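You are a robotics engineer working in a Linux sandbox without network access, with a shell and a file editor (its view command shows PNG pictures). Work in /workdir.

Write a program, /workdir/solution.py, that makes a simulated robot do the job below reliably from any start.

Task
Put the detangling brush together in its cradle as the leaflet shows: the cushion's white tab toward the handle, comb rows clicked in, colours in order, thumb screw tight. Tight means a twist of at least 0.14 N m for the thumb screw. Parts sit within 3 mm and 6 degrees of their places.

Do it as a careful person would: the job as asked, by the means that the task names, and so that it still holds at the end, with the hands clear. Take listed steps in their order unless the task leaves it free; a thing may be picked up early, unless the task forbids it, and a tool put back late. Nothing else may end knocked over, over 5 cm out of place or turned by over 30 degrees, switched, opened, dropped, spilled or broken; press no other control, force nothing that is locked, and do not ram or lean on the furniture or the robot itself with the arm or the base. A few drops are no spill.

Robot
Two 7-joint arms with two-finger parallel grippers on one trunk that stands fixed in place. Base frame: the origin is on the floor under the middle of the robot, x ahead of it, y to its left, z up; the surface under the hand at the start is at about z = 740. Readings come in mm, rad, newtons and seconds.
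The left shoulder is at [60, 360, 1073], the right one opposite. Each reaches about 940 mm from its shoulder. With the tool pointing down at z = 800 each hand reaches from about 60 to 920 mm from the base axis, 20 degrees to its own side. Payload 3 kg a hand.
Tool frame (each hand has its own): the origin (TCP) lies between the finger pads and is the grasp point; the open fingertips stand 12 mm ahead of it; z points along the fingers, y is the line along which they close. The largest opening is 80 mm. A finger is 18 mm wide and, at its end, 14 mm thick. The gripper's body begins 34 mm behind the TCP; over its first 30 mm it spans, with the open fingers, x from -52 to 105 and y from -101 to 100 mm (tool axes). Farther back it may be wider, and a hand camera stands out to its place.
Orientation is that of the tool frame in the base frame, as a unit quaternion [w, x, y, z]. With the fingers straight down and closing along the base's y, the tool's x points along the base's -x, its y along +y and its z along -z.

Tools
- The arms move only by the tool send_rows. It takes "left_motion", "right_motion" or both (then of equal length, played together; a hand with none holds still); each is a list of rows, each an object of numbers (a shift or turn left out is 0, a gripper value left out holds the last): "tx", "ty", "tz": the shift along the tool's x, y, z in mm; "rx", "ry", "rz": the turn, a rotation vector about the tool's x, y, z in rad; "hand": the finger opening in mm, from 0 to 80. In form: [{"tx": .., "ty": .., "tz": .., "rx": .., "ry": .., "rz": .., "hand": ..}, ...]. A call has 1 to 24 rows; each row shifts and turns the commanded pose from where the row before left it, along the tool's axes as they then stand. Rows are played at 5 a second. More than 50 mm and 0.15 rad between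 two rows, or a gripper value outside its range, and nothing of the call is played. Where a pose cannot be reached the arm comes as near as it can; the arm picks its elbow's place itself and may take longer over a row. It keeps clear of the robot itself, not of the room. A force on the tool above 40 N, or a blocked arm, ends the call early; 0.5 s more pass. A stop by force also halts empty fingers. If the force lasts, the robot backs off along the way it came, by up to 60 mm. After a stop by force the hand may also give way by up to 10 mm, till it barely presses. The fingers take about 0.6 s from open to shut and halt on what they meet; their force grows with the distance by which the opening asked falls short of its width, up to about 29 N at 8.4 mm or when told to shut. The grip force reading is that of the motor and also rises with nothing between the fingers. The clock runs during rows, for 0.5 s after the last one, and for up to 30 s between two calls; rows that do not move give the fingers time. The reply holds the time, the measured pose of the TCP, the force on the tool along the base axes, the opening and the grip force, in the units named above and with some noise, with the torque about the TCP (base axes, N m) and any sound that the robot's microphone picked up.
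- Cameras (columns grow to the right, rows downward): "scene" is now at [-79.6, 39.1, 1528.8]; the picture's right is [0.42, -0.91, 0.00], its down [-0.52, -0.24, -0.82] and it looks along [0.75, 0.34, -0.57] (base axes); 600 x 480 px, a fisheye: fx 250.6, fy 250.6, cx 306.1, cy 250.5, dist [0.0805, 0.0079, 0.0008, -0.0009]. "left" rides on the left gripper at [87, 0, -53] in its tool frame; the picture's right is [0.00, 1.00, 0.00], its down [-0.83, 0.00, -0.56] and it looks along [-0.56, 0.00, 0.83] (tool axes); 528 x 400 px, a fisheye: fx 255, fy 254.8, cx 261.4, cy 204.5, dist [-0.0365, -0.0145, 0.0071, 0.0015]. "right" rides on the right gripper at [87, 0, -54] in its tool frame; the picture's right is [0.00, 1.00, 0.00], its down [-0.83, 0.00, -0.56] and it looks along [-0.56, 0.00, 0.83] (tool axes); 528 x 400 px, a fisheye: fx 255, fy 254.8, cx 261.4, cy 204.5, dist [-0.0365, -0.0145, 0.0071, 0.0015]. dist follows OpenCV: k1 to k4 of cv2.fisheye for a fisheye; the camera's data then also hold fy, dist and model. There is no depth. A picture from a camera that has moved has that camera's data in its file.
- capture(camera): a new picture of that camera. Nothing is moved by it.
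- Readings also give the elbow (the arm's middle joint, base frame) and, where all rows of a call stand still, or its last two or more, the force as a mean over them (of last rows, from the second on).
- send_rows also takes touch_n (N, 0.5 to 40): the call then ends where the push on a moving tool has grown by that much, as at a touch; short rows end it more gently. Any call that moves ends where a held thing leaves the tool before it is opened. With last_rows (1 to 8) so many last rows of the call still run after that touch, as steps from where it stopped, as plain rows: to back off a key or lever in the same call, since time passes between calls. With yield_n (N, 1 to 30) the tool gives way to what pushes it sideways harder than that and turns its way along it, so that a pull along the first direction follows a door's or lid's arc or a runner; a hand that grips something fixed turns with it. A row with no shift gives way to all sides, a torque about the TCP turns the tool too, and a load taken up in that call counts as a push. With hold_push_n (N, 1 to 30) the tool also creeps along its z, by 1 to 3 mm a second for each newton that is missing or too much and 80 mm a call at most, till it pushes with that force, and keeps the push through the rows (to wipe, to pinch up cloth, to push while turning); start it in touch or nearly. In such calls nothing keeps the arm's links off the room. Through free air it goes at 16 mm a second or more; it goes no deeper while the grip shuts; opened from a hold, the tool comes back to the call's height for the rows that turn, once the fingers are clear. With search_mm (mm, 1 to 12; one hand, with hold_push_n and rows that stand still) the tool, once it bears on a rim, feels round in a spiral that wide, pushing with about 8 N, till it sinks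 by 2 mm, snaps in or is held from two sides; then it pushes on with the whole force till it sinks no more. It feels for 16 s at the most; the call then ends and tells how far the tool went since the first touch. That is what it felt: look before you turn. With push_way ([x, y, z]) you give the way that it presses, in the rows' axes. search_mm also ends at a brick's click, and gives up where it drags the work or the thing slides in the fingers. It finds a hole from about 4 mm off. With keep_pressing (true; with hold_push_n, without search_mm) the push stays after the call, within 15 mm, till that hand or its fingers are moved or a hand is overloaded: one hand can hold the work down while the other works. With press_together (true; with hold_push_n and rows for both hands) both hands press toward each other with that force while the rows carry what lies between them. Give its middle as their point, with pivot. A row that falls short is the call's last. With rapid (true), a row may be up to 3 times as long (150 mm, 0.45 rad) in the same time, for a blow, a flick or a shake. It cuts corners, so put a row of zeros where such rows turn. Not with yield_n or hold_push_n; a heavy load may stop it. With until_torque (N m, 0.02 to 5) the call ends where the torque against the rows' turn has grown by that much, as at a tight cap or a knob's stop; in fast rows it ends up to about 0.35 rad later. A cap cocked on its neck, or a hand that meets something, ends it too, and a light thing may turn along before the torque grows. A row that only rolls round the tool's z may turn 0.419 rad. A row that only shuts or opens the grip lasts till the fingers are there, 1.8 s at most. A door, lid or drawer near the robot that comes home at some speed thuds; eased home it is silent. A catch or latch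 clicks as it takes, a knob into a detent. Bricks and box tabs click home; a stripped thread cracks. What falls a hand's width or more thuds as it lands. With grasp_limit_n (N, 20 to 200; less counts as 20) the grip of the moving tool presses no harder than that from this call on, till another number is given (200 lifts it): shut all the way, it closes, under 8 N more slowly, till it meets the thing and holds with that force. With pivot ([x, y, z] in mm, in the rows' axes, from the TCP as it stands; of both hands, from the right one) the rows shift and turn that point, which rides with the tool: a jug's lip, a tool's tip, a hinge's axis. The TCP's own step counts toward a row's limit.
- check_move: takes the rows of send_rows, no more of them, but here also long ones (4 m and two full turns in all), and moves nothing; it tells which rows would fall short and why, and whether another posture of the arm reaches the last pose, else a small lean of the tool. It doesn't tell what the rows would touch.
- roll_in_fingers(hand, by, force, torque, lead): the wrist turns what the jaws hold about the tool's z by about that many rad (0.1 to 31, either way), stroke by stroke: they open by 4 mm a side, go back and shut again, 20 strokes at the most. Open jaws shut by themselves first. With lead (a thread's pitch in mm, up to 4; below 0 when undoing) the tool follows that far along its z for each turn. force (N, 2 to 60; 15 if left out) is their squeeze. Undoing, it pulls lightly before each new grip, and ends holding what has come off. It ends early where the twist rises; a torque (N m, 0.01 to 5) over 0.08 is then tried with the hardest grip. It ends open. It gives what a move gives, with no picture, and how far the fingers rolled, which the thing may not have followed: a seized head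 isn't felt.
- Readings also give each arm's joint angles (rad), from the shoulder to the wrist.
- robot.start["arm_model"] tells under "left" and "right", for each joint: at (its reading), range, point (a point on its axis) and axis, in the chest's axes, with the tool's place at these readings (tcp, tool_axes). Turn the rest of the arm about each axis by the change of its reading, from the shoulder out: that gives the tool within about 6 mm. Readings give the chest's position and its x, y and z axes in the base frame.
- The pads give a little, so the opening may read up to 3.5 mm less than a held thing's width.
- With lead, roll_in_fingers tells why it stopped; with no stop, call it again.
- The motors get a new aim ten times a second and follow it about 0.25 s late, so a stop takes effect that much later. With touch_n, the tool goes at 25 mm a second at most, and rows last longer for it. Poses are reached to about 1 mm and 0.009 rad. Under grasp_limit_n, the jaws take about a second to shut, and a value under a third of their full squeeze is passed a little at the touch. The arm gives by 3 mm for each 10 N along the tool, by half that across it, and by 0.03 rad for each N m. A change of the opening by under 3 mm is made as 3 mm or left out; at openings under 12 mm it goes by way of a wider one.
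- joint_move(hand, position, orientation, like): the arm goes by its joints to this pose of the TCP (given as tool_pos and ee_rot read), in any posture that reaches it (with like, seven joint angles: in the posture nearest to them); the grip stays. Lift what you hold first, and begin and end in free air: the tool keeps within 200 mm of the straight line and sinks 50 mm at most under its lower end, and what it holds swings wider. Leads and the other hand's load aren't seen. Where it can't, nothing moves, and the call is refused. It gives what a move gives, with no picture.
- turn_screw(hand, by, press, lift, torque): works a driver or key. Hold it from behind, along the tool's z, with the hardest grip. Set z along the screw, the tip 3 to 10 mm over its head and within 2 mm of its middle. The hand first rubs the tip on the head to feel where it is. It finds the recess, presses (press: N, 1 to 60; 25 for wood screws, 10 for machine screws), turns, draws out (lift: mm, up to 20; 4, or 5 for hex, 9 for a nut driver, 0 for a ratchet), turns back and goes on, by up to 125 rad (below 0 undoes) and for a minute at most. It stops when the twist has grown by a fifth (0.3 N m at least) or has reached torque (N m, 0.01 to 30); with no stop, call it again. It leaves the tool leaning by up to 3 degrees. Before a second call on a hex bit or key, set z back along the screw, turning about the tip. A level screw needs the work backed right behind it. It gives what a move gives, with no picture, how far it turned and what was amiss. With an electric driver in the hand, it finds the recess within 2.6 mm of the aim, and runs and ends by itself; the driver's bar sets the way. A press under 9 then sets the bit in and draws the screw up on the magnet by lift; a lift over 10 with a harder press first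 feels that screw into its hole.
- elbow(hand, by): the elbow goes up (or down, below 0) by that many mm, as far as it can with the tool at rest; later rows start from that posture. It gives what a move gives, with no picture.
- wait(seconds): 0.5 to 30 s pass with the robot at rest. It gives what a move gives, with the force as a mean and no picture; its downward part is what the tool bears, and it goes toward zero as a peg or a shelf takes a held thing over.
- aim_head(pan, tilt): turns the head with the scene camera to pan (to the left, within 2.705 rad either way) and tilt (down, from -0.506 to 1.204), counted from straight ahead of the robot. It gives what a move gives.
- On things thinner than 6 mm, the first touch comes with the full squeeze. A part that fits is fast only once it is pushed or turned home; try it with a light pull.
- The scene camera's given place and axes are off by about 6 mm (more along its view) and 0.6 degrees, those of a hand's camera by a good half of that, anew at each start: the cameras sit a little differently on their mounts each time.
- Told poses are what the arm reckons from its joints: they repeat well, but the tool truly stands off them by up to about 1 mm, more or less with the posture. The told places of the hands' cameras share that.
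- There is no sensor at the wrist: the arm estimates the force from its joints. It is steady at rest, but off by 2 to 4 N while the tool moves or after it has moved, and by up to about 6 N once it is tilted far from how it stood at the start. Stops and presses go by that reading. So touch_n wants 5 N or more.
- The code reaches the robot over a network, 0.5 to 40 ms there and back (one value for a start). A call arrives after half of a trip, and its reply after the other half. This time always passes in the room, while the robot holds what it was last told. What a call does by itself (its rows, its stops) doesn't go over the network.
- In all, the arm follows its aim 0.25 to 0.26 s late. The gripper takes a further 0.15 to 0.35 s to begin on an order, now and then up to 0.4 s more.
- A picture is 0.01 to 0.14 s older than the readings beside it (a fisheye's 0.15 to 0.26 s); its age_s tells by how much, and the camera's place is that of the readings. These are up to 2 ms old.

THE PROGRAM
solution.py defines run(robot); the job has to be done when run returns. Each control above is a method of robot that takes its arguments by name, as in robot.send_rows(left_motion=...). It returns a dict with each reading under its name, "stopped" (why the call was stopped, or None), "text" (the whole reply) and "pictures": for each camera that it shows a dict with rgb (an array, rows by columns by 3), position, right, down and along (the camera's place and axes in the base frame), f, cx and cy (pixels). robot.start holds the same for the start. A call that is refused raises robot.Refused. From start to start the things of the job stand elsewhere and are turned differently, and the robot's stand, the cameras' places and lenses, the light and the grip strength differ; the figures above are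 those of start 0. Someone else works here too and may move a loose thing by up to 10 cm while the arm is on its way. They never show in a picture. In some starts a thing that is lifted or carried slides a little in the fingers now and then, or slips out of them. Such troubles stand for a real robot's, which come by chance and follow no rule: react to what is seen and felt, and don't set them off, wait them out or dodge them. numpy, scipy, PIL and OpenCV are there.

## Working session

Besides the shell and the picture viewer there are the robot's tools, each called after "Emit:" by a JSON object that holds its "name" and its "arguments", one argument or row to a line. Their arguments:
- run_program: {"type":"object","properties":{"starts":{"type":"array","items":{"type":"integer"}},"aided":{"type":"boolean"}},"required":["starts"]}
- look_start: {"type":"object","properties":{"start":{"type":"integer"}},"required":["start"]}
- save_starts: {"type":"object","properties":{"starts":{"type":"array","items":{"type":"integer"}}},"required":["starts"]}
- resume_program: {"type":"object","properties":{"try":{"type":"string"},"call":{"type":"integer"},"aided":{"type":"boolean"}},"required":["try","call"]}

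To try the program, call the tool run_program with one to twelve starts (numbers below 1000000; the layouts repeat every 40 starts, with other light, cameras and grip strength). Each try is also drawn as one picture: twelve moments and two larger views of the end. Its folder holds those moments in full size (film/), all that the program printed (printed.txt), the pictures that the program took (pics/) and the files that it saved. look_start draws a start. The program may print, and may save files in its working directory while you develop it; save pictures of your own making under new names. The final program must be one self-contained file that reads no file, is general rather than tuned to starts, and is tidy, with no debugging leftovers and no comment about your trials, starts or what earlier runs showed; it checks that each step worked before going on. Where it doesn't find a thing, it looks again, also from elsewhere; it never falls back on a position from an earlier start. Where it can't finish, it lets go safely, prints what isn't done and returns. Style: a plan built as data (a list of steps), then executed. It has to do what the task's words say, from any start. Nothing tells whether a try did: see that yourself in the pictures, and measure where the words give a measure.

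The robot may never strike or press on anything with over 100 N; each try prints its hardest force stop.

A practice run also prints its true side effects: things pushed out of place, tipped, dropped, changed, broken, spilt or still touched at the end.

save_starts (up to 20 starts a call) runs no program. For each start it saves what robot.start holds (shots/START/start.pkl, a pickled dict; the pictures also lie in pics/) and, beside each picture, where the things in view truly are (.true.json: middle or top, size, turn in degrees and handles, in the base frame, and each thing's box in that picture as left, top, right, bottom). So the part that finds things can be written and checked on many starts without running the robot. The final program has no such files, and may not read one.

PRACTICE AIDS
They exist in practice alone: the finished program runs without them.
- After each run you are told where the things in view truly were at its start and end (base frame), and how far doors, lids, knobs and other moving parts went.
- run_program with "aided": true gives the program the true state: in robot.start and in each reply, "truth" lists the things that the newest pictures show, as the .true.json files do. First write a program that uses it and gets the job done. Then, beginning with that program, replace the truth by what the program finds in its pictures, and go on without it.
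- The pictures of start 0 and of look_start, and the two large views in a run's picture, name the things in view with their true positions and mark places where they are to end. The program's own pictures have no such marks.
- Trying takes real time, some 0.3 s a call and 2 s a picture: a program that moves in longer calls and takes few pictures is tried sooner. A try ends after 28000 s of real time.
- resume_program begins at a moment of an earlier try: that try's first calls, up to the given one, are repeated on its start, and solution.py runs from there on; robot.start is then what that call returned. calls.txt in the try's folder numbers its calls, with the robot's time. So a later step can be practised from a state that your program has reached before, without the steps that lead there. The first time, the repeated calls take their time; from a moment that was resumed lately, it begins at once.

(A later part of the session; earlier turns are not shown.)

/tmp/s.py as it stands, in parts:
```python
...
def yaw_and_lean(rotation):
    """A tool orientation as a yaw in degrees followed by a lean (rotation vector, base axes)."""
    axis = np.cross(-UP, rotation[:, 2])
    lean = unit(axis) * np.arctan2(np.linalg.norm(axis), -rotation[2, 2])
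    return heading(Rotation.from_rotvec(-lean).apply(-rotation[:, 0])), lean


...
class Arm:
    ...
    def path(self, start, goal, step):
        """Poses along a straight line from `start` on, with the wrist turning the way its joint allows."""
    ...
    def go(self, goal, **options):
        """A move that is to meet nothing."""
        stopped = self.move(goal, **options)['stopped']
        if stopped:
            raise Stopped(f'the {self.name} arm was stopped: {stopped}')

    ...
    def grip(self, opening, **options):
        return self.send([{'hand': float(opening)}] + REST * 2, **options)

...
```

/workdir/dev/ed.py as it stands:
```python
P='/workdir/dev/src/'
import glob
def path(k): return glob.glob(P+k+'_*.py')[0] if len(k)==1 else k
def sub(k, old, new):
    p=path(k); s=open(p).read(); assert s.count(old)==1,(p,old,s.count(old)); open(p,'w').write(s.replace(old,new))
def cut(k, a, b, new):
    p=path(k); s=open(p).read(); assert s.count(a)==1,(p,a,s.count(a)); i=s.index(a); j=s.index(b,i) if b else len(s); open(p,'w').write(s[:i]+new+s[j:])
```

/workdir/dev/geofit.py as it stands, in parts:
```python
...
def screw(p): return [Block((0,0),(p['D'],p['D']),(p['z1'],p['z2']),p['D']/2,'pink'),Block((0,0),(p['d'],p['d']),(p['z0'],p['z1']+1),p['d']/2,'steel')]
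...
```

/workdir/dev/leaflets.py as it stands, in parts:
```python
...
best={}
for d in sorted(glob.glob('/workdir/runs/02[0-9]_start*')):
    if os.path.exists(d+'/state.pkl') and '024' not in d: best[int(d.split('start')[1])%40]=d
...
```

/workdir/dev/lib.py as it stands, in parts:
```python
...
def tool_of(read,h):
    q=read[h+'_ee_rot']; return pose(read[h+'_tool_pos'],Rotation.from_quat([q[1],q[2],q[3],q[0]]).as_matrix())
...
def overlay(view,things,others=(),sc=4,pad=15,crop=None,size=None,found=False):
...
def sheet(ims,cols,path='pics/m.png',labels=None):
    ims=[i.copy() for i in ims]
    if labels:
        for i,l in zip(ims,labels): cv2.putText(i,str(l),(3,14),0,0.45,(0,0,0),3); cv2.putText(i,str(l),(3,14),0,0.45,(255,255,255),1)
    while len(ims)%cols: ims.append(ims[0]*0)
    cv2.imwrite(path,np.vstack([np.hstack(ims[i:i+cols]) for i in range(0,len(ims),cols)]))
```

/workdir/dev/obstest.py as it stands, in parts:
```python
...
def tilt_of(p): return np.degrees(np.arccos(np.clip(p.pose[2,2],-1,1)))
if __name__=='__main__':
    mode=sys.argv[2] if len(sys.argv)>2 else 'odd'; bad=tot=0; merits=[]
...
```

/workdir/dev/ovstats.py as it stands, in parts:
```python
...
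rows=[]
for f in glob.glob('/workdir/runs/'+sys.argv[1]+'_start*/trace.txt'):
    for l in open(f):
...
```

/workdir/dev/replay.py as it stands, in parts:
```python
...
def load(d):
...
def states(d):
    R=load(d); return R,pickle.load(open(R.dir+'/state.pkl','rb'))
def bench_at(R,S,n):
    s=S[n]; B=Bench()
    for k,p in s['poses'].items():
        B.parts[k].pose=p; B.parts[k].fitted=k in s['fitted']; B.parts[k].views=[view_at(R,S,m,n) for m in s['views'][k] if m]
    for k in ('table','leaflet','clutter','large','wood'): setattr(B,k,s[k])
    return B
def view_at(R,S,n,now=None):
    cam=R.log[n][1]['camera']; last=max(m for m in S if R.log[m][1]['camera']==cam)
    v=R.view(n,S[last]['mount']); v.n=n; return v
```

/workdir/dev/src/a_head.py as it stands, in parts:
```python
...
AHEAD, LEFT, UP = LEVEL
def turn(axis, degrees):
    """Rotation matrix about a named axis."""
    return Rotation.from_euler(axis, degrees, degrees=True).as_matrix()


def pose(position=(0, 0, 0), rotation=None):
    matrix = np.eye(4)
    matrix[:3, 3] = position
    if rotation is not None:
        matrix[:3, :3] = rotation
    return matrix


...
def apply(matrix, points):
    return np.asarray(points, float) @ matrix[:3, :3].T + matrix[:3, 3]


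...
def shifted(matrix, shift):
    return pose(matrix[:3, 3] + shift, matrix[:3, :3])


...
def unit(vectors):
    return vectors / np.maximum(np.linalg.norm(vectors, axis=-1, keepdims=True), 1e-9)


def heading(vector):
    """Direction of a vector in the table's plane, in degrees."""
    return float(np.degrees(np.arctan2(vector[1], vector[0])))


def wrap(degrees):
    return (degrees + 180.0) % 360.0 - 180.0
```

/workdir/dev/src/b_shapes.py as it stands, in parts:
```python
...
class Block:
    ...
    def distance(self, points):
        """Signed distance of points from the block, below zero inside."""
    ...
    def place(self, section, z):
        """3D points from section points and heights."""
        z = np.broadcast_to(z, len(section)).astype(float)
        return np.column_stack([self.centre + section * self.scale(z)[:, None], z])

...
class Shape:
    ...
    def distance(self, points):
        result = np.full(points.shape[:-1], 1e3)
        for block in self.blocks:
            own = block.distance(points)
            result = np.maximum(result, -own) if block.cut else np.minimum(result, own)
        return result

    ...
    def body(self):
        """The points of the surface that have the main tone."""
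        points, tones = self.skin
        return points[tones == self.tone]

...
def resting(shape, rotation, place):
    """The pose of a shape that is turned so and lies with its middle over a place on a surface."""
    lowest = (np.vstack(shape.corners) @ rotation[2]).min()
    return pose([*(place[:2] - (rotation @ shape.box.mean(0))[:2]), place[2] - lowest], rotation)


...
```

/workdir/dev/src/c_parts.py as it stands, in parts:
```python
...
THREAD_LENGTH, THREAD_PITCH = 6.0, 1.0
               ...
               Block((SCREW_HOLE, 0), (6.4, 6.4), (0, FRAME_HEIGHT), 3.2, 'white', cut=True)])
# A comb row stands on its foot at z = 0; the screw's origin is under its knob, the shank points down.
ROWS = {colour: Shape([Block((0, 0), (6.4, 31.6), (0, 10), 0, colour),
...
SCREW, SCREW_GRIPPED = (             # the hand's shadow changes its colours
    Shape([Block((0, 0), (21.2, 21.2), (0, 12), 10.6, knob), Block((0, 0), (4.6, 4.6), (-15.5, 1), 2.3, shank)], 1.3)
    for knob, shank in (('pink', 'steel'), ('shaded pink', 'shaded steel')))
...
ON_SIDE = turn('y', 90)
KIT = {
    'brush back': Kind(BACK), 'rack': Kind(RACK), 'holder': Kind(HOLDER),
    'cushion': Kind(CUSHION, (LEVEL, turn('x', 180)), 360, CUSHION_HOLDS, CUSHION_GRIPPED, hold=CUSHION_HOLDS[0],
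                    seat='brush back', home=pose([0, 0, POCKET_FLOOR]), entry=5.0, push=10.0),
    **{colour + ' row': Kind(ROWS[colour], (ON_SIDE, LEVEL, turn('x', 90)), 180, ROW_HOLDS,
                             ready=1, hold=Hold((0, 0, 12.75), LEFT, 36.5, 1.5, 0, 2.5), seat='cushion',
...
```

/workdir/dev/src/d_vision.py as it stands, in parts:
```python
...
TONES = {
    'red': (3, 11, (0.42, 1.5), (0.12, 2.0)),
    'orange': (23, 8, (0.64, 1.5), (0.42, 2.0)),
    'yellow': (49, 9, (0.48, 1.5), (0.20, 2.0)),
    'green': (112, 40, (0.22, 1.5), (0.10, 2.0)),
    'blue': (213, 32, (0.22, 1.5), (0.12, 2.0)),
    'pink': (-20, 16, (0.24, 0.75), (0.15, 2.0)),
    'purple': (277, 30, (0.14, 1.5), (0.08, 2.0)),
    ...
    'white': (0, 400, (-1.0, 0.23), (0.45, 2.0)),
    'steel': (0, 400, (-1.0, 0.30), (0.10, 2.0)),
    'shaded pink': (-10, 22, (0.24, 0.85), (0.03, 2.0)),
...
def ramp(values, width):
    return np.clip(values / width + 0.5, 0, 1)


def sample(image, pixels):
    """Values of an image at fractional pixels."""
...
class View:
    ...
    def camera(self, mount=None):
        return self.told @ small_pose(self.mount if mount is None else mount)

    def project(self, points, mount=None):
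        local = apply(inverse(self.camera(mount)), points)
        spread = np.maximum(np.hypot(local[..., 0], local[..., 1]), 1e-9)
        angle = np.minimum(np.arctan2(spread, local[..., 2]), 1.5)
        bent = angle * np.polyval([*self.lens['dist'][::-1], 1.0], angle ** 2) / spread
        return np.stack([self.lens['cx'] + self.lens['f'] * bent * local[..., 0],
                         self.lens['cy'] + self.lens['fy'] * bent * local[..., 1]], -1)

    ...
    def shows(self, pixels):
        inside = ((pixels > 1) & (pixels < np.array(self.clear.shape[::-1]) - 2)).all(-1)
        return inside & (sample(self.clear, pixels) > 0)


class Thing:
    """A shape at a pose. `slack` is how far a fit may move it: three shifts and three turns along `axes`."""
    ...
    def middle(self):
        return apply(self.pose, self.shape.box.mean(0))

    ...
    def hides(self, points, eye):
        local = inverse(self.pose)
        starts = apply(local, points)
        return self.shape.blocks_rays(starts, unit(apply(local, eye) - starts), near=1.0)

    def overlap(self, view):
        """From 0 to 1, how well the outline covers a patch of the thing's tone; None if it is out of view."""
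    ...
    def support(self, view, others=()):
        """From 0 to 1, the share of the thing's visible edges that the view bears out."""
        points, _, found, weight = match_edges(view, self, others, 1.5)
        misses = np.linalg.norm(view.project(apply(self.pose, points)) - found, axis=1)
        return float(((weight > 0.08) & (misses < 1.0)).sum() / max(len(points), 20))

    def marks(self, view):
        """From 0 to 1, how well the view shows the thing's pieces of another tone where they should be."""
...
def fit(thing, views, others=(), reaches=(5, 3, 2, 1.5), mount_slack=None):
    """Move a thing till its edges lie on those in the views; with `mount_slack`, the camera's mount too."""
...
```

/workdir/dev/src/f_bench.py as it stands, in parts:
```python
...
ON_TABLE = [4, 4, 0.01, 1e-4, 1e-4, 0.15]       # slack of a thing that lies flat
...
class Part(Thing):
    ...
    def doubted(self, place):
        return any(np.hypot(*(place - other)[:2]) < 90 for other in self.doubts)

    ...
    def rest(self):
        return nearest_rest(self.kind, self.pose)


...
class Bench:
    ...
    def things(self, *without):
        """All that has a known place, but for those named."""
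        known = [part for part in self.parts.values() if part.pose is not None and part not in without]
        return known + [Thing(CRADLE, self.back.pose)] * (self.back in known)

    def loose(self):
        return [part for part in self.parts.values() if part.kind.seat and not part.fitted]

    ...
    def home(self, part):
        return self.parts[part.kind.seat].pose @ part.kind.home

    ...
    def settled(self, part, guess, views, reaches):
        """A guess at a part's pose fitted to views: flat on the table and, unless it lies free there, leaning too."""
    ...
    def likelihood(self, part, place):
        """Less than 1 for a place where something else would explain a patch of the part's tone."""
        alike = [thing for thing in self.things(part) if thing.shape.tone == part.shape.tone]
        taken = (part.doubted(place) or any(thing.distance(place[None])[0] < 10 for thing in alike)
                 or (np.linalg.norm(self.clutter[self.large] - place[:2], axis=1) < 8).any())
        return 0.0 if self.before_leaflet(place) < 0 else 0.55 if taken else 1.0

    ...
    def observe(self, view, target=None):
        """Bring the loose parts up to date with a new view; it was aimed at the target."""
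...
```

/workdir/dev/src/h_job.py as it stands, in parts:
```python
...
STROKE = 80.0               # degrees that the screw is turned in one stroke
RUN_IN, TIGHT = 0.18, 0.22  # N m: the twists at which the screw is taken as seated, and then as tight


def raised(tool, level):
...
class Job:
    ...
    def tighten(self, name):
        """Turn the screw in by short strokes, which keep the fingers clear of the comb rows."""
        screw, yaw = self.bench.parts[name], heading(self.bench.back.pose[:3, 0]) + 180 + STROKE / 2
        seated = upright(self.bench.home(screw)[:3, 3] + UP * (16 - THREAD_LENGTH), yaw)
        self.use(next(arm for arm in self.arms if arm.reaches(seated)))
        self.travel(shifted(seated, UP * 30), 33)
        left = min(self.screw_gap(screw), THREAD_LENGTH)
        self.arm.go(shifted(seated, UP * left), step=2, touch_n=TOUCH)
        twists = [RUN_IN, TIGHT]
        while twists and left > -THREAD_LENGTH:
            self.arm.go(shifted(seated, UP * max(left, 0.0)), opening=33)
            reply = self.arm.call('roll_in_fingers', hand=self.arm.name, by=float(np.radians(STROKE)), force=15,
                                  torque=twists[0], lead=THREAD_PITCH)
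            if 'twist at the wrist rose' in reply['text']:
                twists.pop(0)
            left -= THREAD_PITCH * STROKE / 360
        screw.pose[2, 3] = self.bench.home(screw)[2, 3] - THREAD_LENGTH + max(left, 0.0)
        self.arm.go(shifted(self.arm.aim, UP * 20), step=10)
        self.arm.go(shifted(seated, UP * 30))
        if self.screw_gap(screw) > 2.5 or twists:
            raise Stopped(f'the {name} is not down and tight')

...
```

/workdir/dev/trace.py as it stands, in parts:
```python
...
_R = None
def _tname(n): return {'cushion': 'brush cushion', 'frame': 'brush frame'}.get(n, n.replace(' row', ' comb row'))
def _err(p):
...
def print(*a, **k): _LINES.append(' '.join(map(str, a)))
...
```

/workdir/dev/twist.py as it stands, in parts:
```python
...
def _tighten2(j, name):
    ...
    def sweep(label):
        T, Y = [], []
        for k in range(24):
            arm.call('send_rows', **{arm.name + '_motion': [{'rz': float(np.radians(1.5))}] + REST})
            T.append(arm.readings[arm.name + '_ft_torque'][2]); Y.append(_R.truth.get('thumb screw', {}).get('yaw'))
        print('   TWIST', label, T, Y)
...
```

View /workdir/pics/m.png

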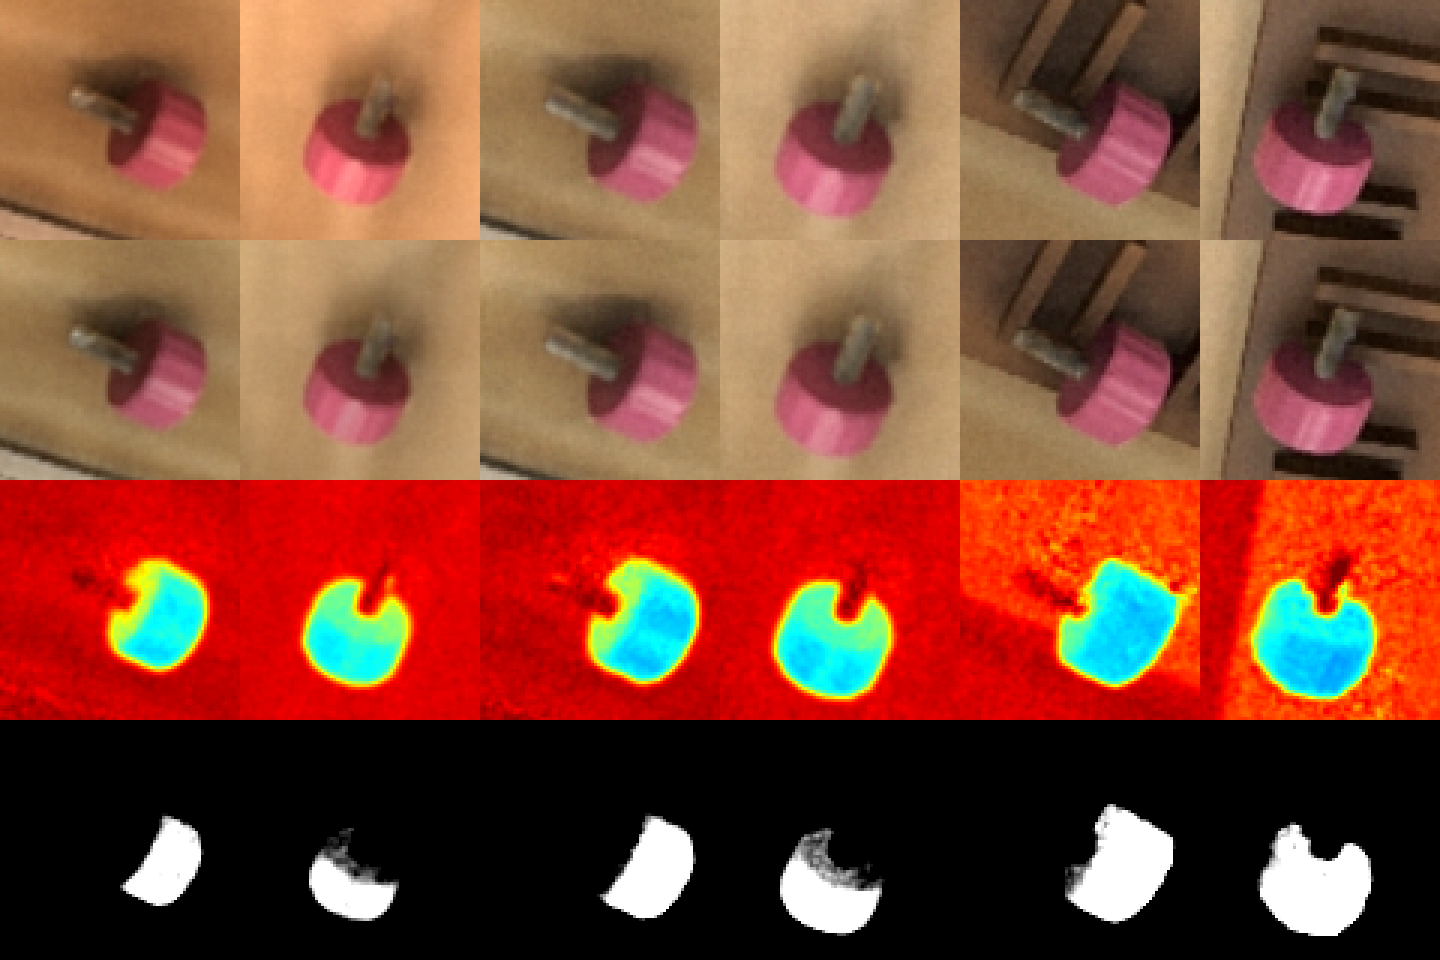

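```bash
cd /workdir && cat > dev/tones.py <<'E'
"""collect the pixels of each loose part from its close views -> data/tones.pkl"""
from replay import *
import re
out=[]
for d in sorted(glob.glob('/workdir/runs/02[0-9]_start*')):
    if not os.path.exists(d+'/state.pkl') or '024' in d or '022' in d: continue
    R,S=states(d); ns=sorted(S); done=set()
    for l in open(d+'/trace.txt'):
        m=re.match(r'\s+#(\d+) inspect -> ([a-z ]+) (\[|LOST)',l)
        if not m or m.group(2) in done: continue
        n,name=int(m.group(1)),m.group(2); done.add(name)
        if n not in S: continue
        k=ns.index(n); where=S[ns[min(k+1,len(ns)-1)]]['poses'][name]
        if where is None: where=S[n]['poses'][name]
        if where is None: continue
        t=Thing(KIT[name].shape,where)
        for n in ns[k-1:k+1]:
            v=view_at(R,S,n); eye=v.camera()[:3,3]
            if np.linalg.norm(eye-t.middle)>220: continue
            P=apply(where,t.shape.body[::3]); P=P[~t.hides(P,eye)]
            px=v.project(P); px=px[v.shows(px)]
            if len(px)<30: continue
            out.append((d[-11:],n,name,sample(v.hsv,px)))
pickle.dump(out,open('/workdir/data/tones.pkl','wb')); print(len(out))
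E
time ./py dev/tones.py; cat > dev/tonestats.py <<'E'
from lib import *
np.set_printoptions(suppress=True,linewidth=200)
T=pickle.load(open('/workdir/data/tones.pkl','rb'))
def like(hsv,tone):
    hue,width,(pale,vivid),(dark,bright)=tone; h,s,v=hsv.T
    if pale>0.4: s=s*np.clip(2.2*v-0.5,1.0,max(1.2,pale/0.43))
    return ramp(width-np.abs(wrap(h-hue)),6)*ramp(s-pale,0.12)*ramp(vivid-s,0.12)*ramp(v-dark,0.12)*ramp(bright-v,0.12)
def report(name,tone): return np.percentile([like(x[3],tone).mean() for x in T if x[2]==name],[0,3,10,50,90,100]).round(2)
if __name__=='__main__':
  for name in dict.fromkeys(x[2] for x in T):
    tone=TONES[KIT[name].shape.tone]; A=np.vstack([x[3] for x in T if x[2]==name]); A[:,0]=wrap(A[:,0]-tone[0])+tone[0]
    print(name,report(name,tone),'h',np.percentile(A[:,0],[3,15,50,75,90]).round(),'s',np.percentile(A[:,1],[3,15,50,85,97]).round(2),'v',np.percentile(A[:,2],[3,15,50,85,97]).round(2))
  for tone in (TONES['pink'],(-17,19,(0.24,0.75),(0.15,2)),(-17,19,(0.24,0.68),(0.15,2)),(-16,20,(0.24,0.65),(0.15,2)),(-15,21,(0.24,0.65),(0.15,2)),(-16,20,(0.24,0.62),(0.15,2))):
    print(tone,'screw',report('thumb screw',tone),'red',report('red row',tone))
  print('red tone on screw',report('thumb screw',TONES['red']))
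E
./py dev/tonestats.py
```

```text
1097
cushion [0.58 0.74 0.84 0.91 0.95 0.98] h [-110.   20.   32.   37.   51.] s [0.03 0.06 0.11 0.26 0.38] v [0.04 0.07 0.17 0.27 0.41]
red row [0.78 0.83 0.86 0.92 0.96 0.98] h [ 4.  4.  6.  9. 13.] s [0.48 0.58 0.71 0.77 0.84] v [0.29 0.41 0.6  0.75 0.83]
orange row [0.57 0.69 0.78 0.86 0.95 0.97] h [22. 23. 25. 25. 26.] s [0.54 0.63 0.76 0.82 0.89] v [0.36 0.5  0.71 0.87 0.94]
yellow row [0.   0.83 0.91 0.96 0.98 0.99] h [40. 43. 46. 47. 48.] s [0.53 0.61 0.74 0.82 0.89] v [0.36 0.49 0.73 0.88 0.95]
green row [0.83 0.86 0.91 0.95 0.98 0.99] h [ 65.  86. 107. 111. 113.] s [0.34 0.41 0.51 0.56 0.64] v [0.22 0.32 0.47 0.59 0.67]
blue row [0.65 0.75 0.78 0.87 0.92 0.95] h [161. 215. 217. 220. 226.] s [0.11 0.24 0.49 0.6  0.64] v [0.22 0.32 0.5  0.64 0.73]
frame [0.44 0.61 0.64 0.72 0.78 0.83] h [32. 34. 36. 38. 40.] s [0.11 0.13 0.17 0.28 0.35] v [0.36 0.52 0.81 0.94 1.  ]
thumb screw [0.26 0.36 0.39 0.49 0.73 0.91] h [-134.  -14.   -8.    5.   19.] s [0.39 0.44 0.5  0.54 0.58] v [0.28 0.38 0.55 0.72 0.82]
(-20, 16, (0.24, 0.75), (0.15, 2.0)) screw [0.26 0.36 0.39 0.49 0.73 0.91] red [0. 0. 0. 0. 0. 0.]
(-17, 19, (0.24, 0.75), (0.15, 2)) screw [0.36 0.42 0.47 0.6  0.79 0.94] red [0.   0.   0.   0.01 0.08 0.12]
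(-17, 19, (0.24, 0.68), (0.15, 2)) screw [0.36 0.42 0.47 0.6  0.78 0.94] red [0.   0.   0.   0.   0.05 0.11]
(-16, 20, (0.24, 0.65), (0.15, 2)) screw [0.39 0.45 0.5  0.64 0.79 0.94] red [0.   0.   0.   0.01 0.16 0.25]
(-15, 21, (0.24, 0.65), (0.15, 2)) screw [0.43 0.49 0.54 0.67 0.81 0.94] red [0.   0.   0.   0.04 0.31 0.43]
(-16, 20, (0.24, 0.62), (0.15, 2)) screw [0.39 0.45 0.5  0.63 0.78 0.9 ] red [0.   0.   0.   0.   0.13 0.24]
red tone on screw [0.12 0.16 0.21 0.35 0.48 0.69]
real	0m41.663s
user	0m38.940s
sys	0m1.752s
```

```bash
cd /workdir && cat > dev/prooftest.py <<'E'
"""replays each first inspection of a part: proof and error"""
from replay import *
import re,lib
names=sys.argv[1].split(',')
if len(sys.argv)>2: TONES['pink']=eval(sys.argv[2])
res=[]
for d in sorted(glob.glob('/workdir/runs/02[3-9]_start*')):
    if not os.path.exists(d+'/state.pkl') or '024' in d: continue
    R,S=states(d); ns=sorted(S); done=set()
    for l in open(d+'/trace.txt'):
        m=re.match(r'\s+#(\d+) inspect -> ([a-z ]+) (\[|LOST)',l)
        if not m or m.group(2) in done or m.group(2) not in names: continue
        n,name=int(m.group(1)),m.group(2); done.add(name); k=ns.index(n)
        B=bench_at(R,S,ns[k-1]); p=B.parts[name]
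        if p.pose is None: continue
        for q in B.loose():
            if q is not p: q.views=[]
        for n in ns[k-1:k+1]:
            v=view_at(R,S,n); loose=B.loose
            if p.pose is not None: B.observe(v,p)
        t=S[n]['truth'][{'cushion':'brush cushion','frame':'brush frame'}.get(name,name.replace(' row',' comb row'))]
        if p.pose is None: print(d[-11:],name,'LOST'); continue
        res.append((p.overlap(p.views[0]) or 0,p.support(p.views[0],B.things(p)),np.linalg.norm((p.middle-t['centre'])[:2]),p.rest.degrees,d[-11:],name))
for name in names:
    r=[x for x in res if x[5]==name]; a=np.array([x[:3] for x in r])
    print(name,len(r),'ov',np.percentile(a[:,0],[0,10,50]).round(2),'sup',np.percentile(a[:,1],[0,10,50]).round(2),'proof',np.sort(a[:,0]+a[:,1])[:5].round(2),'err',np.percentile(a[:,2],[50,90,100]).round(1),[(x[4],round(x[2],1)) for x in r if x[2]>2.6])
E
(./py dev/prooftest.py "thumb screw" > /tmp/p1 2>&1 &  ./py dev/prooftest.py "thumb screw" "(-16,20,(0.24,0.66),(0.15,2.0))" > /tmp/p2 2>&1; wait); cat /tmp/p1 /tmp/p2
```

```text
thumb screw 46 ov [0.39 0.51 0.61] sup [0.22 0.38 0.5 ] proof [0.63 0.84 0.9  0.93 0.94] err [ 1.2  2.2 15.9] [('023_start47', np.float64(15.9)), ('027_start82', np.float64(14.4))]
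thumb screw 46 ov [0.69 0.74 0.8 ] sup [0.38 0.46 0.64] proof [1.1  1.15 1.15 1.21 1.22] err [ 1.2  2.  16.1] [('023_start47', np.float64(16.1)), ('027_start82', np.float64(15.2))]
```

```bash
cd /workdir && sed -i "s/'pink': (-20, 16, (0.24, 0.75), (0.15, 2.0))/'pink': (-16, 20, (0.24, 0.66), (0.15, 2.0))/" dev/src/d_vision.py && grep -n "screw" runs/023_start47/trace.txt | head -12 | cut -c1-170; cat > /tmp/sc.py <<'E'
from replay import *
ims=[]
for d in ('runs/027_start82','runs/023_start47'):
    R,S=states(d); ns=sorted(S)
    l=[x for x in open(d+'/trace.txt') if 'inspect -> thumb screw' in x][0]; n=int(l.split()[0][1:]); k=ns.index(n)
    B=bench_at(R,S,ns[k-1]); p=B.parts['thumb screw']
    print(d,'before',p.middle.round(1),heading(p.pose[:3,2]),[v.n for v in p.views],S[n]['truth']['thumb screw'])
    for n in ns[k-1:k+1]:
        v=view_at(R,S,n); B.observe(v,p); c=v.project(p.middle).astype(int)
        print(n,p.middle.round(1),heading(p.pose[:3,2]),p.rest[:2],[w.n for w in p.views],p.overlap(v),p.support(v),p.marks(v))
        ims.append(overlay(v,[p],crop=(c[0]-45,c[1]-45,c[0]+45,c[1]+45),size=(390,390)))
sheet(ims,4)
E
./py /tmp/sc.py
```

```text
13:     thumb screw [824.2 -49.9 750.5] r0/0 ov 0.63 sup 0.45 nv3 err [14.2  8.1 -0.5] ttilt 90
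102:   #507 inspect -> thumb screw [825.8 -55.7 750.5] r0/0 ov 0.65 sup 0.46 nv3 err [15.8  2.3 -0.5] ttilt 90
103:#507 t844 approach shift right w21.2 m5.0 lean 10 thumb screw [825.8 -55.7 750.5] r0/0 ov 0.65 sup 0.46 nv3 err [15.8  2.3 -0.5] ttilt 90
104:   #512 approach -> REPLAN thumb screw [810.3 -57.3 750.5] r0/0 ov 0.71 sup 0.50 nv3 err [ 0.3  0.7 -0.5] ttilt 90
105:#512 t855 approach shift right w21.2 m5.0 lean 10 thumb screw [810.3 -57.3 750.5] r0/0 ov 0.71 sup 0.50 nv3 err [ 0.3  0.7 -0.5] ttilt 90
107:#527 t879 approach fit right w21.2 m5.0 lean 55 thumb screw [ 421.  -161.4  750.5] r0/0  err [-3.  -0.4 -0.5] ttilt 90
108:   #532 approach -> REPLAN thumb screw [ 423.8 -160.4  750.5] r0/0 ov 0.90 sup 0.71 nv1 err [-0.2  0.6 -0.5] ttilt 90
109:#532 t884 approach fit right w21.2 m5.0 lean 55 thumb screw [ 423.8 -160.4  750.5] r0/0 ov 0.90 sup 0.71 nv1 err [-0.2  0.6 -0.5] ttilt 90
114:   #556 sits -> True thumb screw [593.1 -94.5 774.2] r0/90  err [1.1 0.5 1.2] ttilt 0
116:   #560 screw_gap -> 5.1 thumb screw [592.4 -95.1 773.2] r0/90  err [ 0.4 -0.1  0.2] ttilt 0
119:   #623 screw_gap -> 0.6 thumb screw [591.9 -95.3 768.8] r0/90  err [ 0.9 -0.3 -0.2] ttilt 0
128:The brush is together and its screw is tight.
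runs/027_start82 before [783.6   0.6 750.2] 76.46453440010607 [13, 43, 9] {'name': 'thumb screw', 'centre': [783.0, 1.0, 751.0], 'size': [22.0, 22.0, 28.0], 'yaw': -97.0, 'tilt': 90, 'foot_top_z': [740.0, 762.0]}
553 [783.2   0.5 750.2] 84.46306055764038 (0, np.float64(2.4148365394514667e-06)) [553, 13] 0.6217494606971741 0.5161290322580645 0.08271068334579468
556 [784.6  16.1 750.6] -98.29737757834778 (0, np.float64(3.7205483661076086)) [556, 553, 13] 0.7026106119155884 0.7053571428571429 0.0
runs/023_start47 before [828.1 -53.1 756. ] -156.90923646202359 [254, 13, 43] {'name': 'thumb screw', 'centre': [810.0, -58.0, 751.0], 'size': [22.0, 22.0, 28.0], 'yaw': -176.0, 'tilt': 90, 'foot_top_z': [740.0, 762.0]}
502 [826.7 -54.9 750.5] -166.92154163565894 (0, np.float64(2.091309789151873e-06)) [502, 254] 0.8248708844184875 0.5833333333333334 0.7935622930526733
507 [826.  -56.5 750.5] -177.37006221948047 (0, np.float64(1.325413123547268e-05)) [507, 502, 254] 0.8570887446403503 0.6091954022988506 0.4348611831665039
```

```bash
cd /workdir && cat > dev/screwset.py <<'E'
"""all close views of the lying screw, with its true middle and yaw"""
from replay import *
out=[]
for d in sorted(glob.glob('/workdir/runs/02[0-9]_start*')):
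    if not os.path.exists(d+'/state.pkl') or '024' in d: continue
    R,S=states(d); ns=sorted(S)
    for k,n in enumerate(ns):
        s=S[n]; t=s['truth'].get('thumb screw')
        if not t or t['tilt']!=90 or abs(t['centre'][2]-751)>1 or s['held'] or 'thumb screw' in s['fitted'] or k<17: continue
        if 'frame' not in s['fitted']: continue
        v=view_at(R,S,n)
        if np.linalg.norm(v.camera()[:3,3]-t['centre'])>230 or not v.shows(v.project([t['centre']]))[0]: continue
        rot=turn('z',t['yaw']+180)@ON_SIDE
        th=Thing(SCREW,resting(SCREW,rot,np.array([*t['centre'][:2],s['table']])),ON_TABLE)
        fit(th,[v],(),(4,2.5,1.5))
        P,T=SCREW.skin; P=apply(th.pose,P[(T=='steel')&(P[:,2]<-1)]); eye=v.camera()[:3,3]
        P=P[~th.hides(P,eye)]
        ax=apply(th.pose,np.outer(np.linspace(-14.5,-2,14),UP)); ax=ax+unit(eye-ax)*2.6; ax=ax[~th.hides(ax,eye)]
        out.append((d,n,th.pose,sample(v.hsv,v.project(ax)),th.overlap(v)))
pickle.dump(out,open('/workdir/data/screws.pkl','wb')); print(len(out))
A=np.vstack([o[3] for o in out if o[4] and o[4]>0.55]); print(np.percentile(A,[2,10,25,50,75,90,98],axis=0).round(2))
M=np.array([np.median(o[3],0) for o in out if len(o[3])>4 and o[4] and o[4]>0.55]); print(len(M),np.percentile(M,[0,5,25,50,75,95,100],axis=0).round(2))
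E
time ./py dev/screwset.py
```

```text
379
[[  6.43   0.09   0.23]
 [ 13.67   0.15   0.28]
 [ 24.59   0.22   0.34]
 [ 33.83   0.27   0.4 ]
 [ 37.33   0.33   0.48]
 [ 43.8    0.4    0.57]
 [353.07   0.47   0.71]]
151 [[  8.45   0.03   0.24]
 [ 13.61   0.12   0.29]
 [ 22.46   0.23   0.34]
 [ 32.38   0.27   0.39]
 [ 36.52   0.31   0.44]
 [ 77.17   0.39   0.61]
 [352.46   0.48   0.9 ]]
real	0m30.647s
user	0m29.905s
sys	0m0.791s
```

```bash
cd /workdir && cat > dev/fliptest.py <<'E'
from replay import *
D=pickle.load(open('/workdir/data/screws.pkl','rb')); D=[o for o in D if o[4] and o[4]>0.55]
tones=[eval(a) for a in sys.argv[1:]]; res={t:[] for t in tones}; last=None
for d,n,where,_,_ in D:
    if d!=last: R,S=states(d); last=d
    B=bench_at(R,S,n); p=B.parts['thumb screw']; v=view_at(R,S,n)
    knob=apply(where,UP*6); rot=turn('z',180)@where[:3,:3]; flip=pose(knob-rot@(UP*6),rot)
    for t in tones:
        TONES['steel']=t; v.maps.pop('steel',None); r=[]
        for g in (where,flip):
            th=B.settled(p,g,[v],(6,4,2.5,1.5))[0]; r+=[th.overlap(v) or 0,th.support(v,B.things(p)),th.marks(v)]
        res[t].append((*r,d[-11:],n))
for t in tones:
    a=np.array([x[:6] for x in res[t]]); dd=a[:,:3]-a[:,3:]
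    print(t,len(a),'true',np.median(a[:,:3],0).round(2),'flip',np.median(a[:,3:],0).round(2))
    for w in (0.5,1.0): m=dd@[1,1,w]; print('  w',w,'wrong',(m<0).sum(),np.sort(m)[:8].round(2),'median',np.median(m).round(2),[res[t][i][6:] for i in np.argsort(m)[:3]])
E
(./py dev/fliptest.py "(0,400,(-1,0.30),(0.10,2.0))" "(0,400,(-1,0.33),(0.10,0.68))" > /tmp/p1 2>&1 & ./py dev/fliptest.py "(0,400,(-1,0.36),(0.10,0.68))" "(0,400,(-1,0.40),(0.10,0.58))" > /tmp/p2 2>&1; wait); cat /tmp/p1 /tmp/p2
```

```text
(0, 400, (-1, 0.3), (0.1, 2.0)) 166 true [0.83 0.64 0.24] flip [0.83 0.55 0.  ]
  w 0.5 wrong 6 [-0.14 -0.13 -0.07 -0.07 -0.01 -0.    0.01  0.02] median 0.22 [('023_start47', 502), ('027_start87', 509), ('023_start47', 512)]
  w 1.0 wrong 7 [-0.29 -0.23 -0.1  -0.05 -0.04 -0.   -0.    0.01] median 0.33 [('023_start47', 502), ('027_start87', 509), ('/020_start7', 489)]
(0, 400, (-1, 0.33), (0.1, 0.68)) 166 true [0.83 0.66 0.33] flip [0.83 0.55 0.  ]
  w 0.5 wrong 5 [-0.2  -0.07 -0.03 -0.02 -0.02  0.    0.01  0.02] median 0.26 [('027_start87', 509), ('023_start47', 502), ('023_start47', 512)]
  w 1.0 wrong 5 [-0.37 -0.2  -0.12 -0.02 -0.01  0.02  0.02  0.02] median 0.41 [('027_start87', 509), ('023_start47', 502), ('/020_start7', 489)]
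(0, 400, (-1, 0.36), (0.1, 0.68)) 166 true [0.83 0.67 0.43] flip [0.83 0.55 0.01]
  w 0.5 wrong 5 [-0.25 -0.07 -0.04 -0.03 -0.03  0.    0.03  0.05] median 0.3 [('027_start87', 509), ('023_start47', 502), ('027_start87', 519)]
  w 1.0 wrong 7 [-0.43 -0.18 -0.08 -0.07 -0.03 -0.03 -0.01  0.02] median 0.5 [('027_start87', 509), ('023_start47', 502), ('027_start87', 514)]
(0, 400, (-1, 0.4), (0.1, 0.58)) 166 true [0.83 0.67 0.55] flip [0.83 0.55 0.04]
  w 0.5 wrong 5 [-0.15 -0.11 -0.07 -0.06 -0.01  0.01  0.03  0.04] median 0.37 [('027_start87', 509), ('023_start47', 502), ('027_start89', 508)]
  w 1.0 wrong 4 [-0.3  -0.18 -0.13 -0.07  0.04  0.05  0.08  0.14] median 0.61 [('027_start87', 509), ('023_start47', 502), ('/020_start7', 489)]
```

```bash
cd /workdir && cat > /tmp/sc2.py <<'E'
from replay import *
D=pickle.load(open('/workdir/data/screws.pkl','rb')); ims=[]
TONES['steel']=(0,400,(-1,0.38),(0.1,0.62))
for key,n0 in (('027_start87',509),('023_start47',502),('020_start7',489),('027_start82',556),('027_start89',508)):
    d,n,where,_,_=[o for o in D if o[0].endswith(key) and o[1]==n0][0]
    R,S=states(d); B=bench_at(R,S,n); p=B.parts['thumb screw']; v=view_at(R,S,n)
    knob=apply(where,UP*6); rot=turn('z',180)@where[:3,:3]; flip=pose(knob-rot@(UP*6),rot); c=v.project(knob).astype(int)
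    for g in (where,flip):
        th=B.settled(p,g,[v],(6,4,2.5,1.5))[0]; print(key,round(th.overlap(v),2),round(th.support(v,B.things(p)),2),round(th.marks(v),2))
        ims.append(overlay(v,[th],crop=(c[0]-45,c[1]-45,c[0]+45,c[1]+45),size=(310,310)))
sheet(ims[::2]+ims[1::2],5)
E
./py /tmp/sc2.py
```

```text
027_start87 0.77 0.57 0.44
027_start87 0.76 0.64 0.79
023_start47 0.82 0.59 0.59
023_start47 0.81 0.61 0.76
020_start7 0.82 0.54 0.65
020_start7 0.8 0.5 0.79
027_start82 0.68 0.65 0.27
027_start82 0.68 0.61 0.0
027_start89 0.7 0.46 0.0
027_start89 0.71 0.47 0.02
```

View /workdir/pics/m.png

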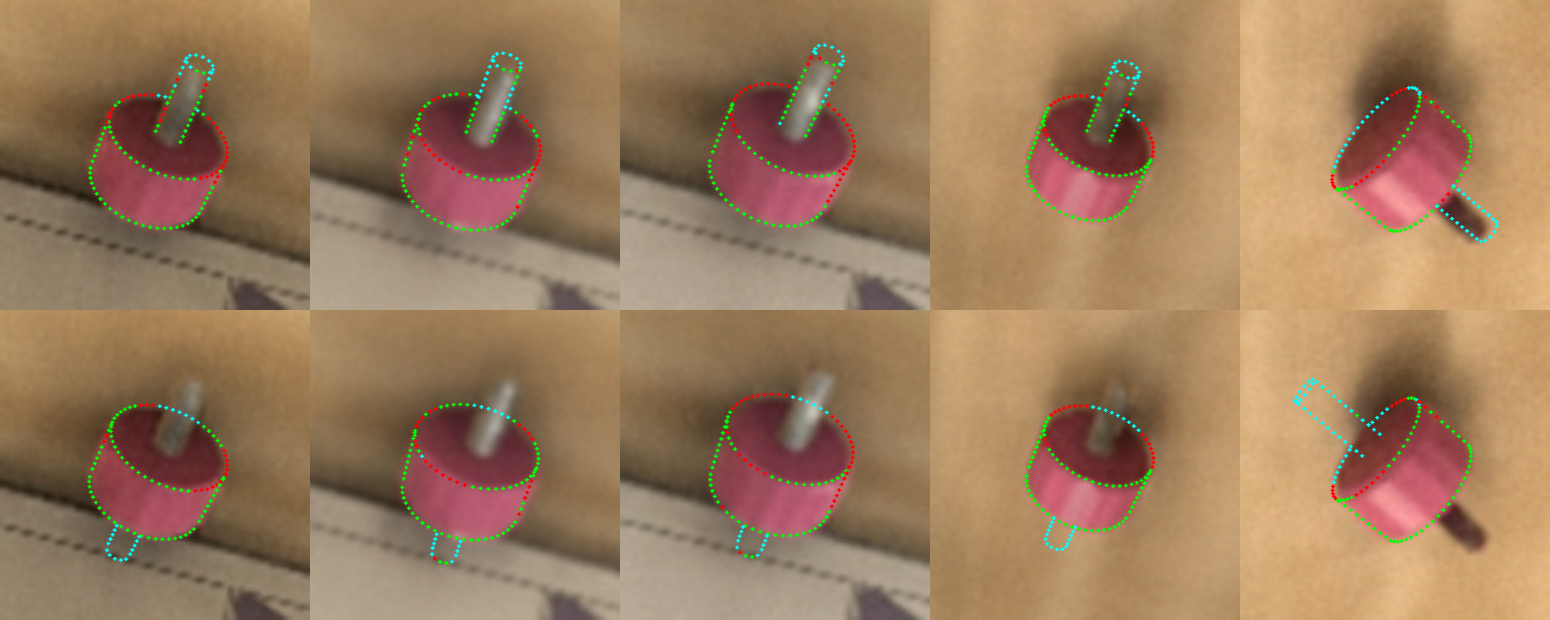

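```bash
cd /workdir && cat > /tmp/e4.py <<'E'
from ed import *
sub('d',"'steel': (0, 400, (-1.0, 0.30), (0.10, 2.0)),","'steel': (0, 400, (-1.0, 0.38), (0.10, 0.62)),")
sub('f','''        taken = (part.doubted(place) or any(thing.distance(place[None])[0] < 10 for thing in alike)
''','''        taken = (part.doubted(place) and not part.missing
                 or any(thing.distance(place[None])[0] < 10 for thing in alike)
''')
sub('h','''RUN_IN, TIGHT = 0.18, 0.22  # N m: the twists at which the screw is taken as seated, and then as tight
''','''RUN_IN, TIGHT = 0.18, 0.22  # N m: the twists at which the screw is taken as seated, and then as tight
LAST_TURN = 24.0            # degrees that the hand then turns on with its hardest grip, under which the pads slip
''')
sub('h','''        screw.pose[2, 3] = self.bench.home(screw)[2, 3] - THREAD_LENGTH + max(left, 0.0)
''','''        self.arm.go(shifted(seated, UP * max(left, 0.0)), opening=33)
        self.arm.grip(0)
        self.arm.go(self.arm.aim @ pose(rotation=turn('z', LAST_TURN)), rest=2)
        self.arm.grip(33)
        screw.pose[2, 3] = self.bench.home(screw)[2, 3] - THREAD_LENGTH + max(left, 0.0)
''')
E
./py /tmp/e4.py; sed -n '/def tighten/,/def check/p' dev/src/h_job.py; ./py dev/prooftest.py "thumb screw"
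```

```text
    def tighten(self, name):
        """Turn the screw in by short strokes, which keep the fingers clear of the comb rows."""
        screw, yaw = self.bench.parts[name], heading(self.bench.back.pose[:3, 0]) + 180 + STROKE / 2
        seated = upright(self.bench.home(screw)[:3, 3] + UP * (16 - THREAD_LENGTH), yaw)
        self.use(next(arm for arm in self.arms if arm.reaches(seated)))
        self.travel(shifted(seated, UP * 30), 33)
        left = min(self.screw_gap(screw), THREAD_LENGTH)
        self.arm.go(shifted(seated, UP * left), step=2, touch_n=TOUCH)
        twists = [RUN_IN, TIGHT]
        while twists and left > -THREAD_LENGTH:
            self.arm.go(shifted(seated, UP * max(left, 0.0)), opening=33)
            reply = self.arm.call('roll_in_fingers', hand=self.arm.name, by=float(np.radians(STROKE)), force=15,
                                  torque=twists[0], lead=THREAD_PITCH)
            if 'twist at the wrist rose' in reply['text']:
                twists.pop(0)
            left -= THREAD_PITCH * STROKE / 360
        self.arm.go(shifted(seated, UP * max(left, 0.0)), opening=33)
        self.arm.grip(0)
        self.arm.go(self.arm.aim @ pose(rotation=turn('z', LAST_TURN)), rest=2)
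        self.arm.grip(33)
        screw.pose[2, 3] = self.bench.home(screw)[2, 3] - THREAD_LENGTH + max(left, 0.0)
        self.arm.go(shifted(self.arm.aim, UP * 20), step=10)
        self.arm.go(shifted(seated, UP * 30))
        if self.screw_gap(screw) > 2.5 or twists:
            raise Stopped(f'the {name} is not down and tight')

    def check(self):
thumb screw 46 ov [0.69 0.74 0.8 ] sup [0.38 0.48 0.67] proof [1.08 1.15 1.21 1.22 1.24] err [1.1 1.7 2.4] []
```

```bash
cd /workdir && cat > /tmp/pop.py <<'E'
from replay import *
for d,n0 in (('runs/021_start25',554),('runs/025_start59',579),('runs/027_start71',615)):
    R=load(d); print(d)
    for n in list(range(n0-3,n0+3))+[len(R.log)-1]:
        name,a,r=R.log[n]; T={o['name']:o for o in r.get('truth') or []}
        if 'right_ee_rot' not in r: continue
        t=tool_of(r,'right')
        print(n,name,t[:3,3],round(yaw_and_lean(t[:3,:3])[0]),r['right_opening'],r['right_contact_force'],[(k[:6],T[k]['centre'],T[k]['yaw'],T[k]['tilt'],T[k]['foot_top_z']) for k in ('blue comb row','thumb screw') if k in T],[l for l in r['text'].split('\n') if 'heard' in l])
    print([ (n,l) for n,(a,b,r) in enumerate(R.log) for l in r.get('text','').split('\n') if 'heard' in l])
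E
./py /tmp/pop.py
```

```text
runs/021_start25
551 send_rows [591.5   7.6 790. ] 130 32.8 [-0.8, 0.5, 1.1] [('blue c', [591.0, 37.0, 777.0], -88.0, 0, [760.0, 794.0]), ('thumb ', [590.0, 5.0, 773.0], 121.0, 0, [759.0, 787.0])] []
552 roll_in_fingers [591.4   5.7 789.6] 50 33.0 [-1.3, 0.2, -0.6] [('blue c', [590.0, 37.0, 777.0], -88.0, 0, [760.0, 794.0]), ('thumb ', [590.0, 5.0, 773.0], 38.0, 0, [759.0, 787.0])] []
553 send_rows [590.8   6.9 788.8] 130 32.8 [-0.5, -1.2, 0.0] [('blue c', [590.0, 37.0, 777.0], -88.0, 0, [760.0, 794.0]), ('thumb ', [590.0, 5.0, 773.0], 38.0, 0, [759.0, 787.0])] []
554 roll_in_fingers [590.6   7.2 788.5] 50 32.8 [-1.2, 0.6, -0.2] [('blue c', [590.0, 38.0, 777.0], -91.0, 3, [760.0, 794.0]), ('thumb ', [590.0, 5.0, 773.0], -46.0, 0, [759.0, 786.0])] ['heard: pop']
555 send_rows [591.7   6.2 788.7] 130 32.8 [-0.9, 0.1, 0.7] [('blue c', [590.0, 37.0, 777.0], -91.0, 0, [761.0, 794.0]), ('thumb ', [590.0, 5.0, 773.0], -46.0, 0, [759.0, 786.0])] ['heard: snap']
556 roll_in_fingers [591.1   5.7 788.4] 50 32.8 [-0.9, 1.0, 1.1] [('blue c', [591.0, 37.0, 777.0], -92.0, 0, [761.0, 794.0]), ('thumb ', [591.0, 5.0, 772.0], -126.0, 0, [759.0, 786.0])] []
608 send_rows [ 349.7 -449.6 1050.3] 0 33.8 [-1.3, -0.3, 1.4] [('blue c', [590.0, 37.0, 777.0], -90.0, 0, [761.0, 794.0]), ('thumb ', [591.0, 5.0, 769.0], -96.0, 0, [755.0, 782.0])] []
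[(174, 'heard: snap'), (262, 'heard: snap'), (335, 'heard: snap'), (398, 'heard: snap'), (465, 'heard: snap'), (554, 'heard: pop'), (555, 'heard: snap')]
runs/025_start59
576 send_rows [639.  -46.4 786.4] 130 32.9 [-1.2, -1.7, -0.2] [('blue c', [640.0, -14.0, 777.0], -88.0, 0, [760.0, 794.0]), ('thumb ', [640.0, -46.0, 769.0], -148.0, 0, [755.0, 782.0])] []
577 roll_in_fingers [640.2 -45.4 787. ] 117 32.9 [-1.1, -1.6, 0.2] [('blue c', [640.0, -14.0, 777.0], -88.0, 0, [760.0, 794.0]), ('thumb ', [641.0, -46.0, 769.0], -162.0, 0, [755.0, 782.0])] []
578 send_rows [639.2 -46.4 785.3] 130 32.9 [-0.3, -0.8, 0.4] [('blue c', [640.0, -14.0, 777.0], -88.0, 0, [760.0, 794.0]), ('thumb ', [641.0, -46.0, 769.0], -162.0, 0, [755.0, 782.0])] []
579 roll_in_fingers [643.9 -46.4 787.3] 35 32.2 [-0.5, -3.6, 1.6] [('blue c', [640.0, -12.0, 778.0], -92.0, 3, [761.0, 796.0]), ('thumb ', [640.0, -45.0, 769.0], -166.0, 0, [755.0, 782.0])] ['heard: pop']
580 send_rows [638.5 -44.5 785. ] 130 32.9 [-0.7, -1.1, 0.2] [('blue c', [640.0, -13.0, 778.0], -89.0, 0, [762.0, 795.0]), ('thumb ', [640.0, -45.0, 769.0], -166.0, 0, [755.0, 782.0])] []
581 roll_in_fingers [641.3 -42.2 785.3] 88 32.9 [-0.1, -1.0, 1.3] [('blue c', [640.0, -13.0, 778.0], -90.0, 0, [762.0, 795.0]), ('thumb ', [641.0, -46.0, 769.0], -166.0, 0, [755.0, 782.0])] []
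592 joint_move [ 350.1 -449.7 1050.7] 0 79.9 [-1.0, -1.3, 0.4] [('blue c', [640.0, -13.0, 778.0], -90.0, 0, [762.0, 795.0]), ('thumb ', [641.0, -46.0, 769.0], -166.0, 0, [755.0, 782.0])] []
[(155, 'heard: snap'), (243, 'heard: snap'), (304, 'heard: snap'), (368, 'heard: snap'), (440, 'heard: snap'), (579, 'heard: pop')]
runs/027_start71
612 roll_in_fingers [590.9 -43.4 787. ] 50 32.8 [1.1, 0.3, 0.1] [('blue c', [590.0, -13.0, 777.0], -90.0, 0, [760.0, 794.0]), ('thumb ', [590.0, -45.0, 769.0], -80.0, 0, [755.0, 782.0])] []
613 send_rows [591.3 -43.7 785.6] 130 32.6 [-0.2, -0.7, 0.4] [('blue c', [590.0, -13.0, 777.0], -90.0, 0, [760.0, 794.0]), ('thumb ', [590.0, -45.0, 769.0], -80.0, 0, [755.0, 782.0])] []
614 roll_in_fingers [590.9 -44.6 785.5] 99 33.0 [0.5, 0.7, 0.8] [('blue c', [591.0, -13.0, 777.0], -90.0, 0, [760.0, 794.0]), ('thumb ', [591.0, -45.0, 769.0], -114.0, 0, [755.0, 782.0])] []
615 send_rows [590.6 -42.7 785.9] 130 33.0 [1.1, -0.8, 0.3] [('blue c', [590.0, -12.0, 777.0], -90.0, 3, [760.0, 794.0]), ('thumb ', [590.0, -45.0, 769.0], -114.0, 0, [755.0, 782.0])] ['heard: pop']
616 roll_in_fingers [589.6 -42.7 785.6] 114 33.8 [0.2, 1.3, -0.1] [('blue c', [590.0, -13.0, 778.0], -89.0, 0, [762.0, 795.0]), ('thumb ', [591.0, -46.0, 769.0], -116.0, 0, [755.0, 782.0])] []
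617 send_rows [589.3 -42.4 805. ] 114 33.8 [0.2, 1.4, -1.7] [('blue c', [590.0, -13.0, 778.0], -89.0, 0, [762.0, 795.0]), ('thumb ', [591.0, -46.0, 769.0], -116.0, 0, [755.0, 782.0])] []
715 joint_move [ 349.4 -450.  1050.3] 0 79.7 [0.6, 0.1, 0.5] [('blue c', [590.0, -13.0, 778.0], -90.0, 0, [762.0, 795.0]), ('thumb ', [591.0, -45.0, 769.0], -123.0, 0, [755.0, 782.0])] []
[(158, 'heard: snap'), (226, 'heard: snap'), (289, 'heard: snap'), (364, 'heard: snap'), (463, 'heard: snap'), (615, 'heard: pop')]
```

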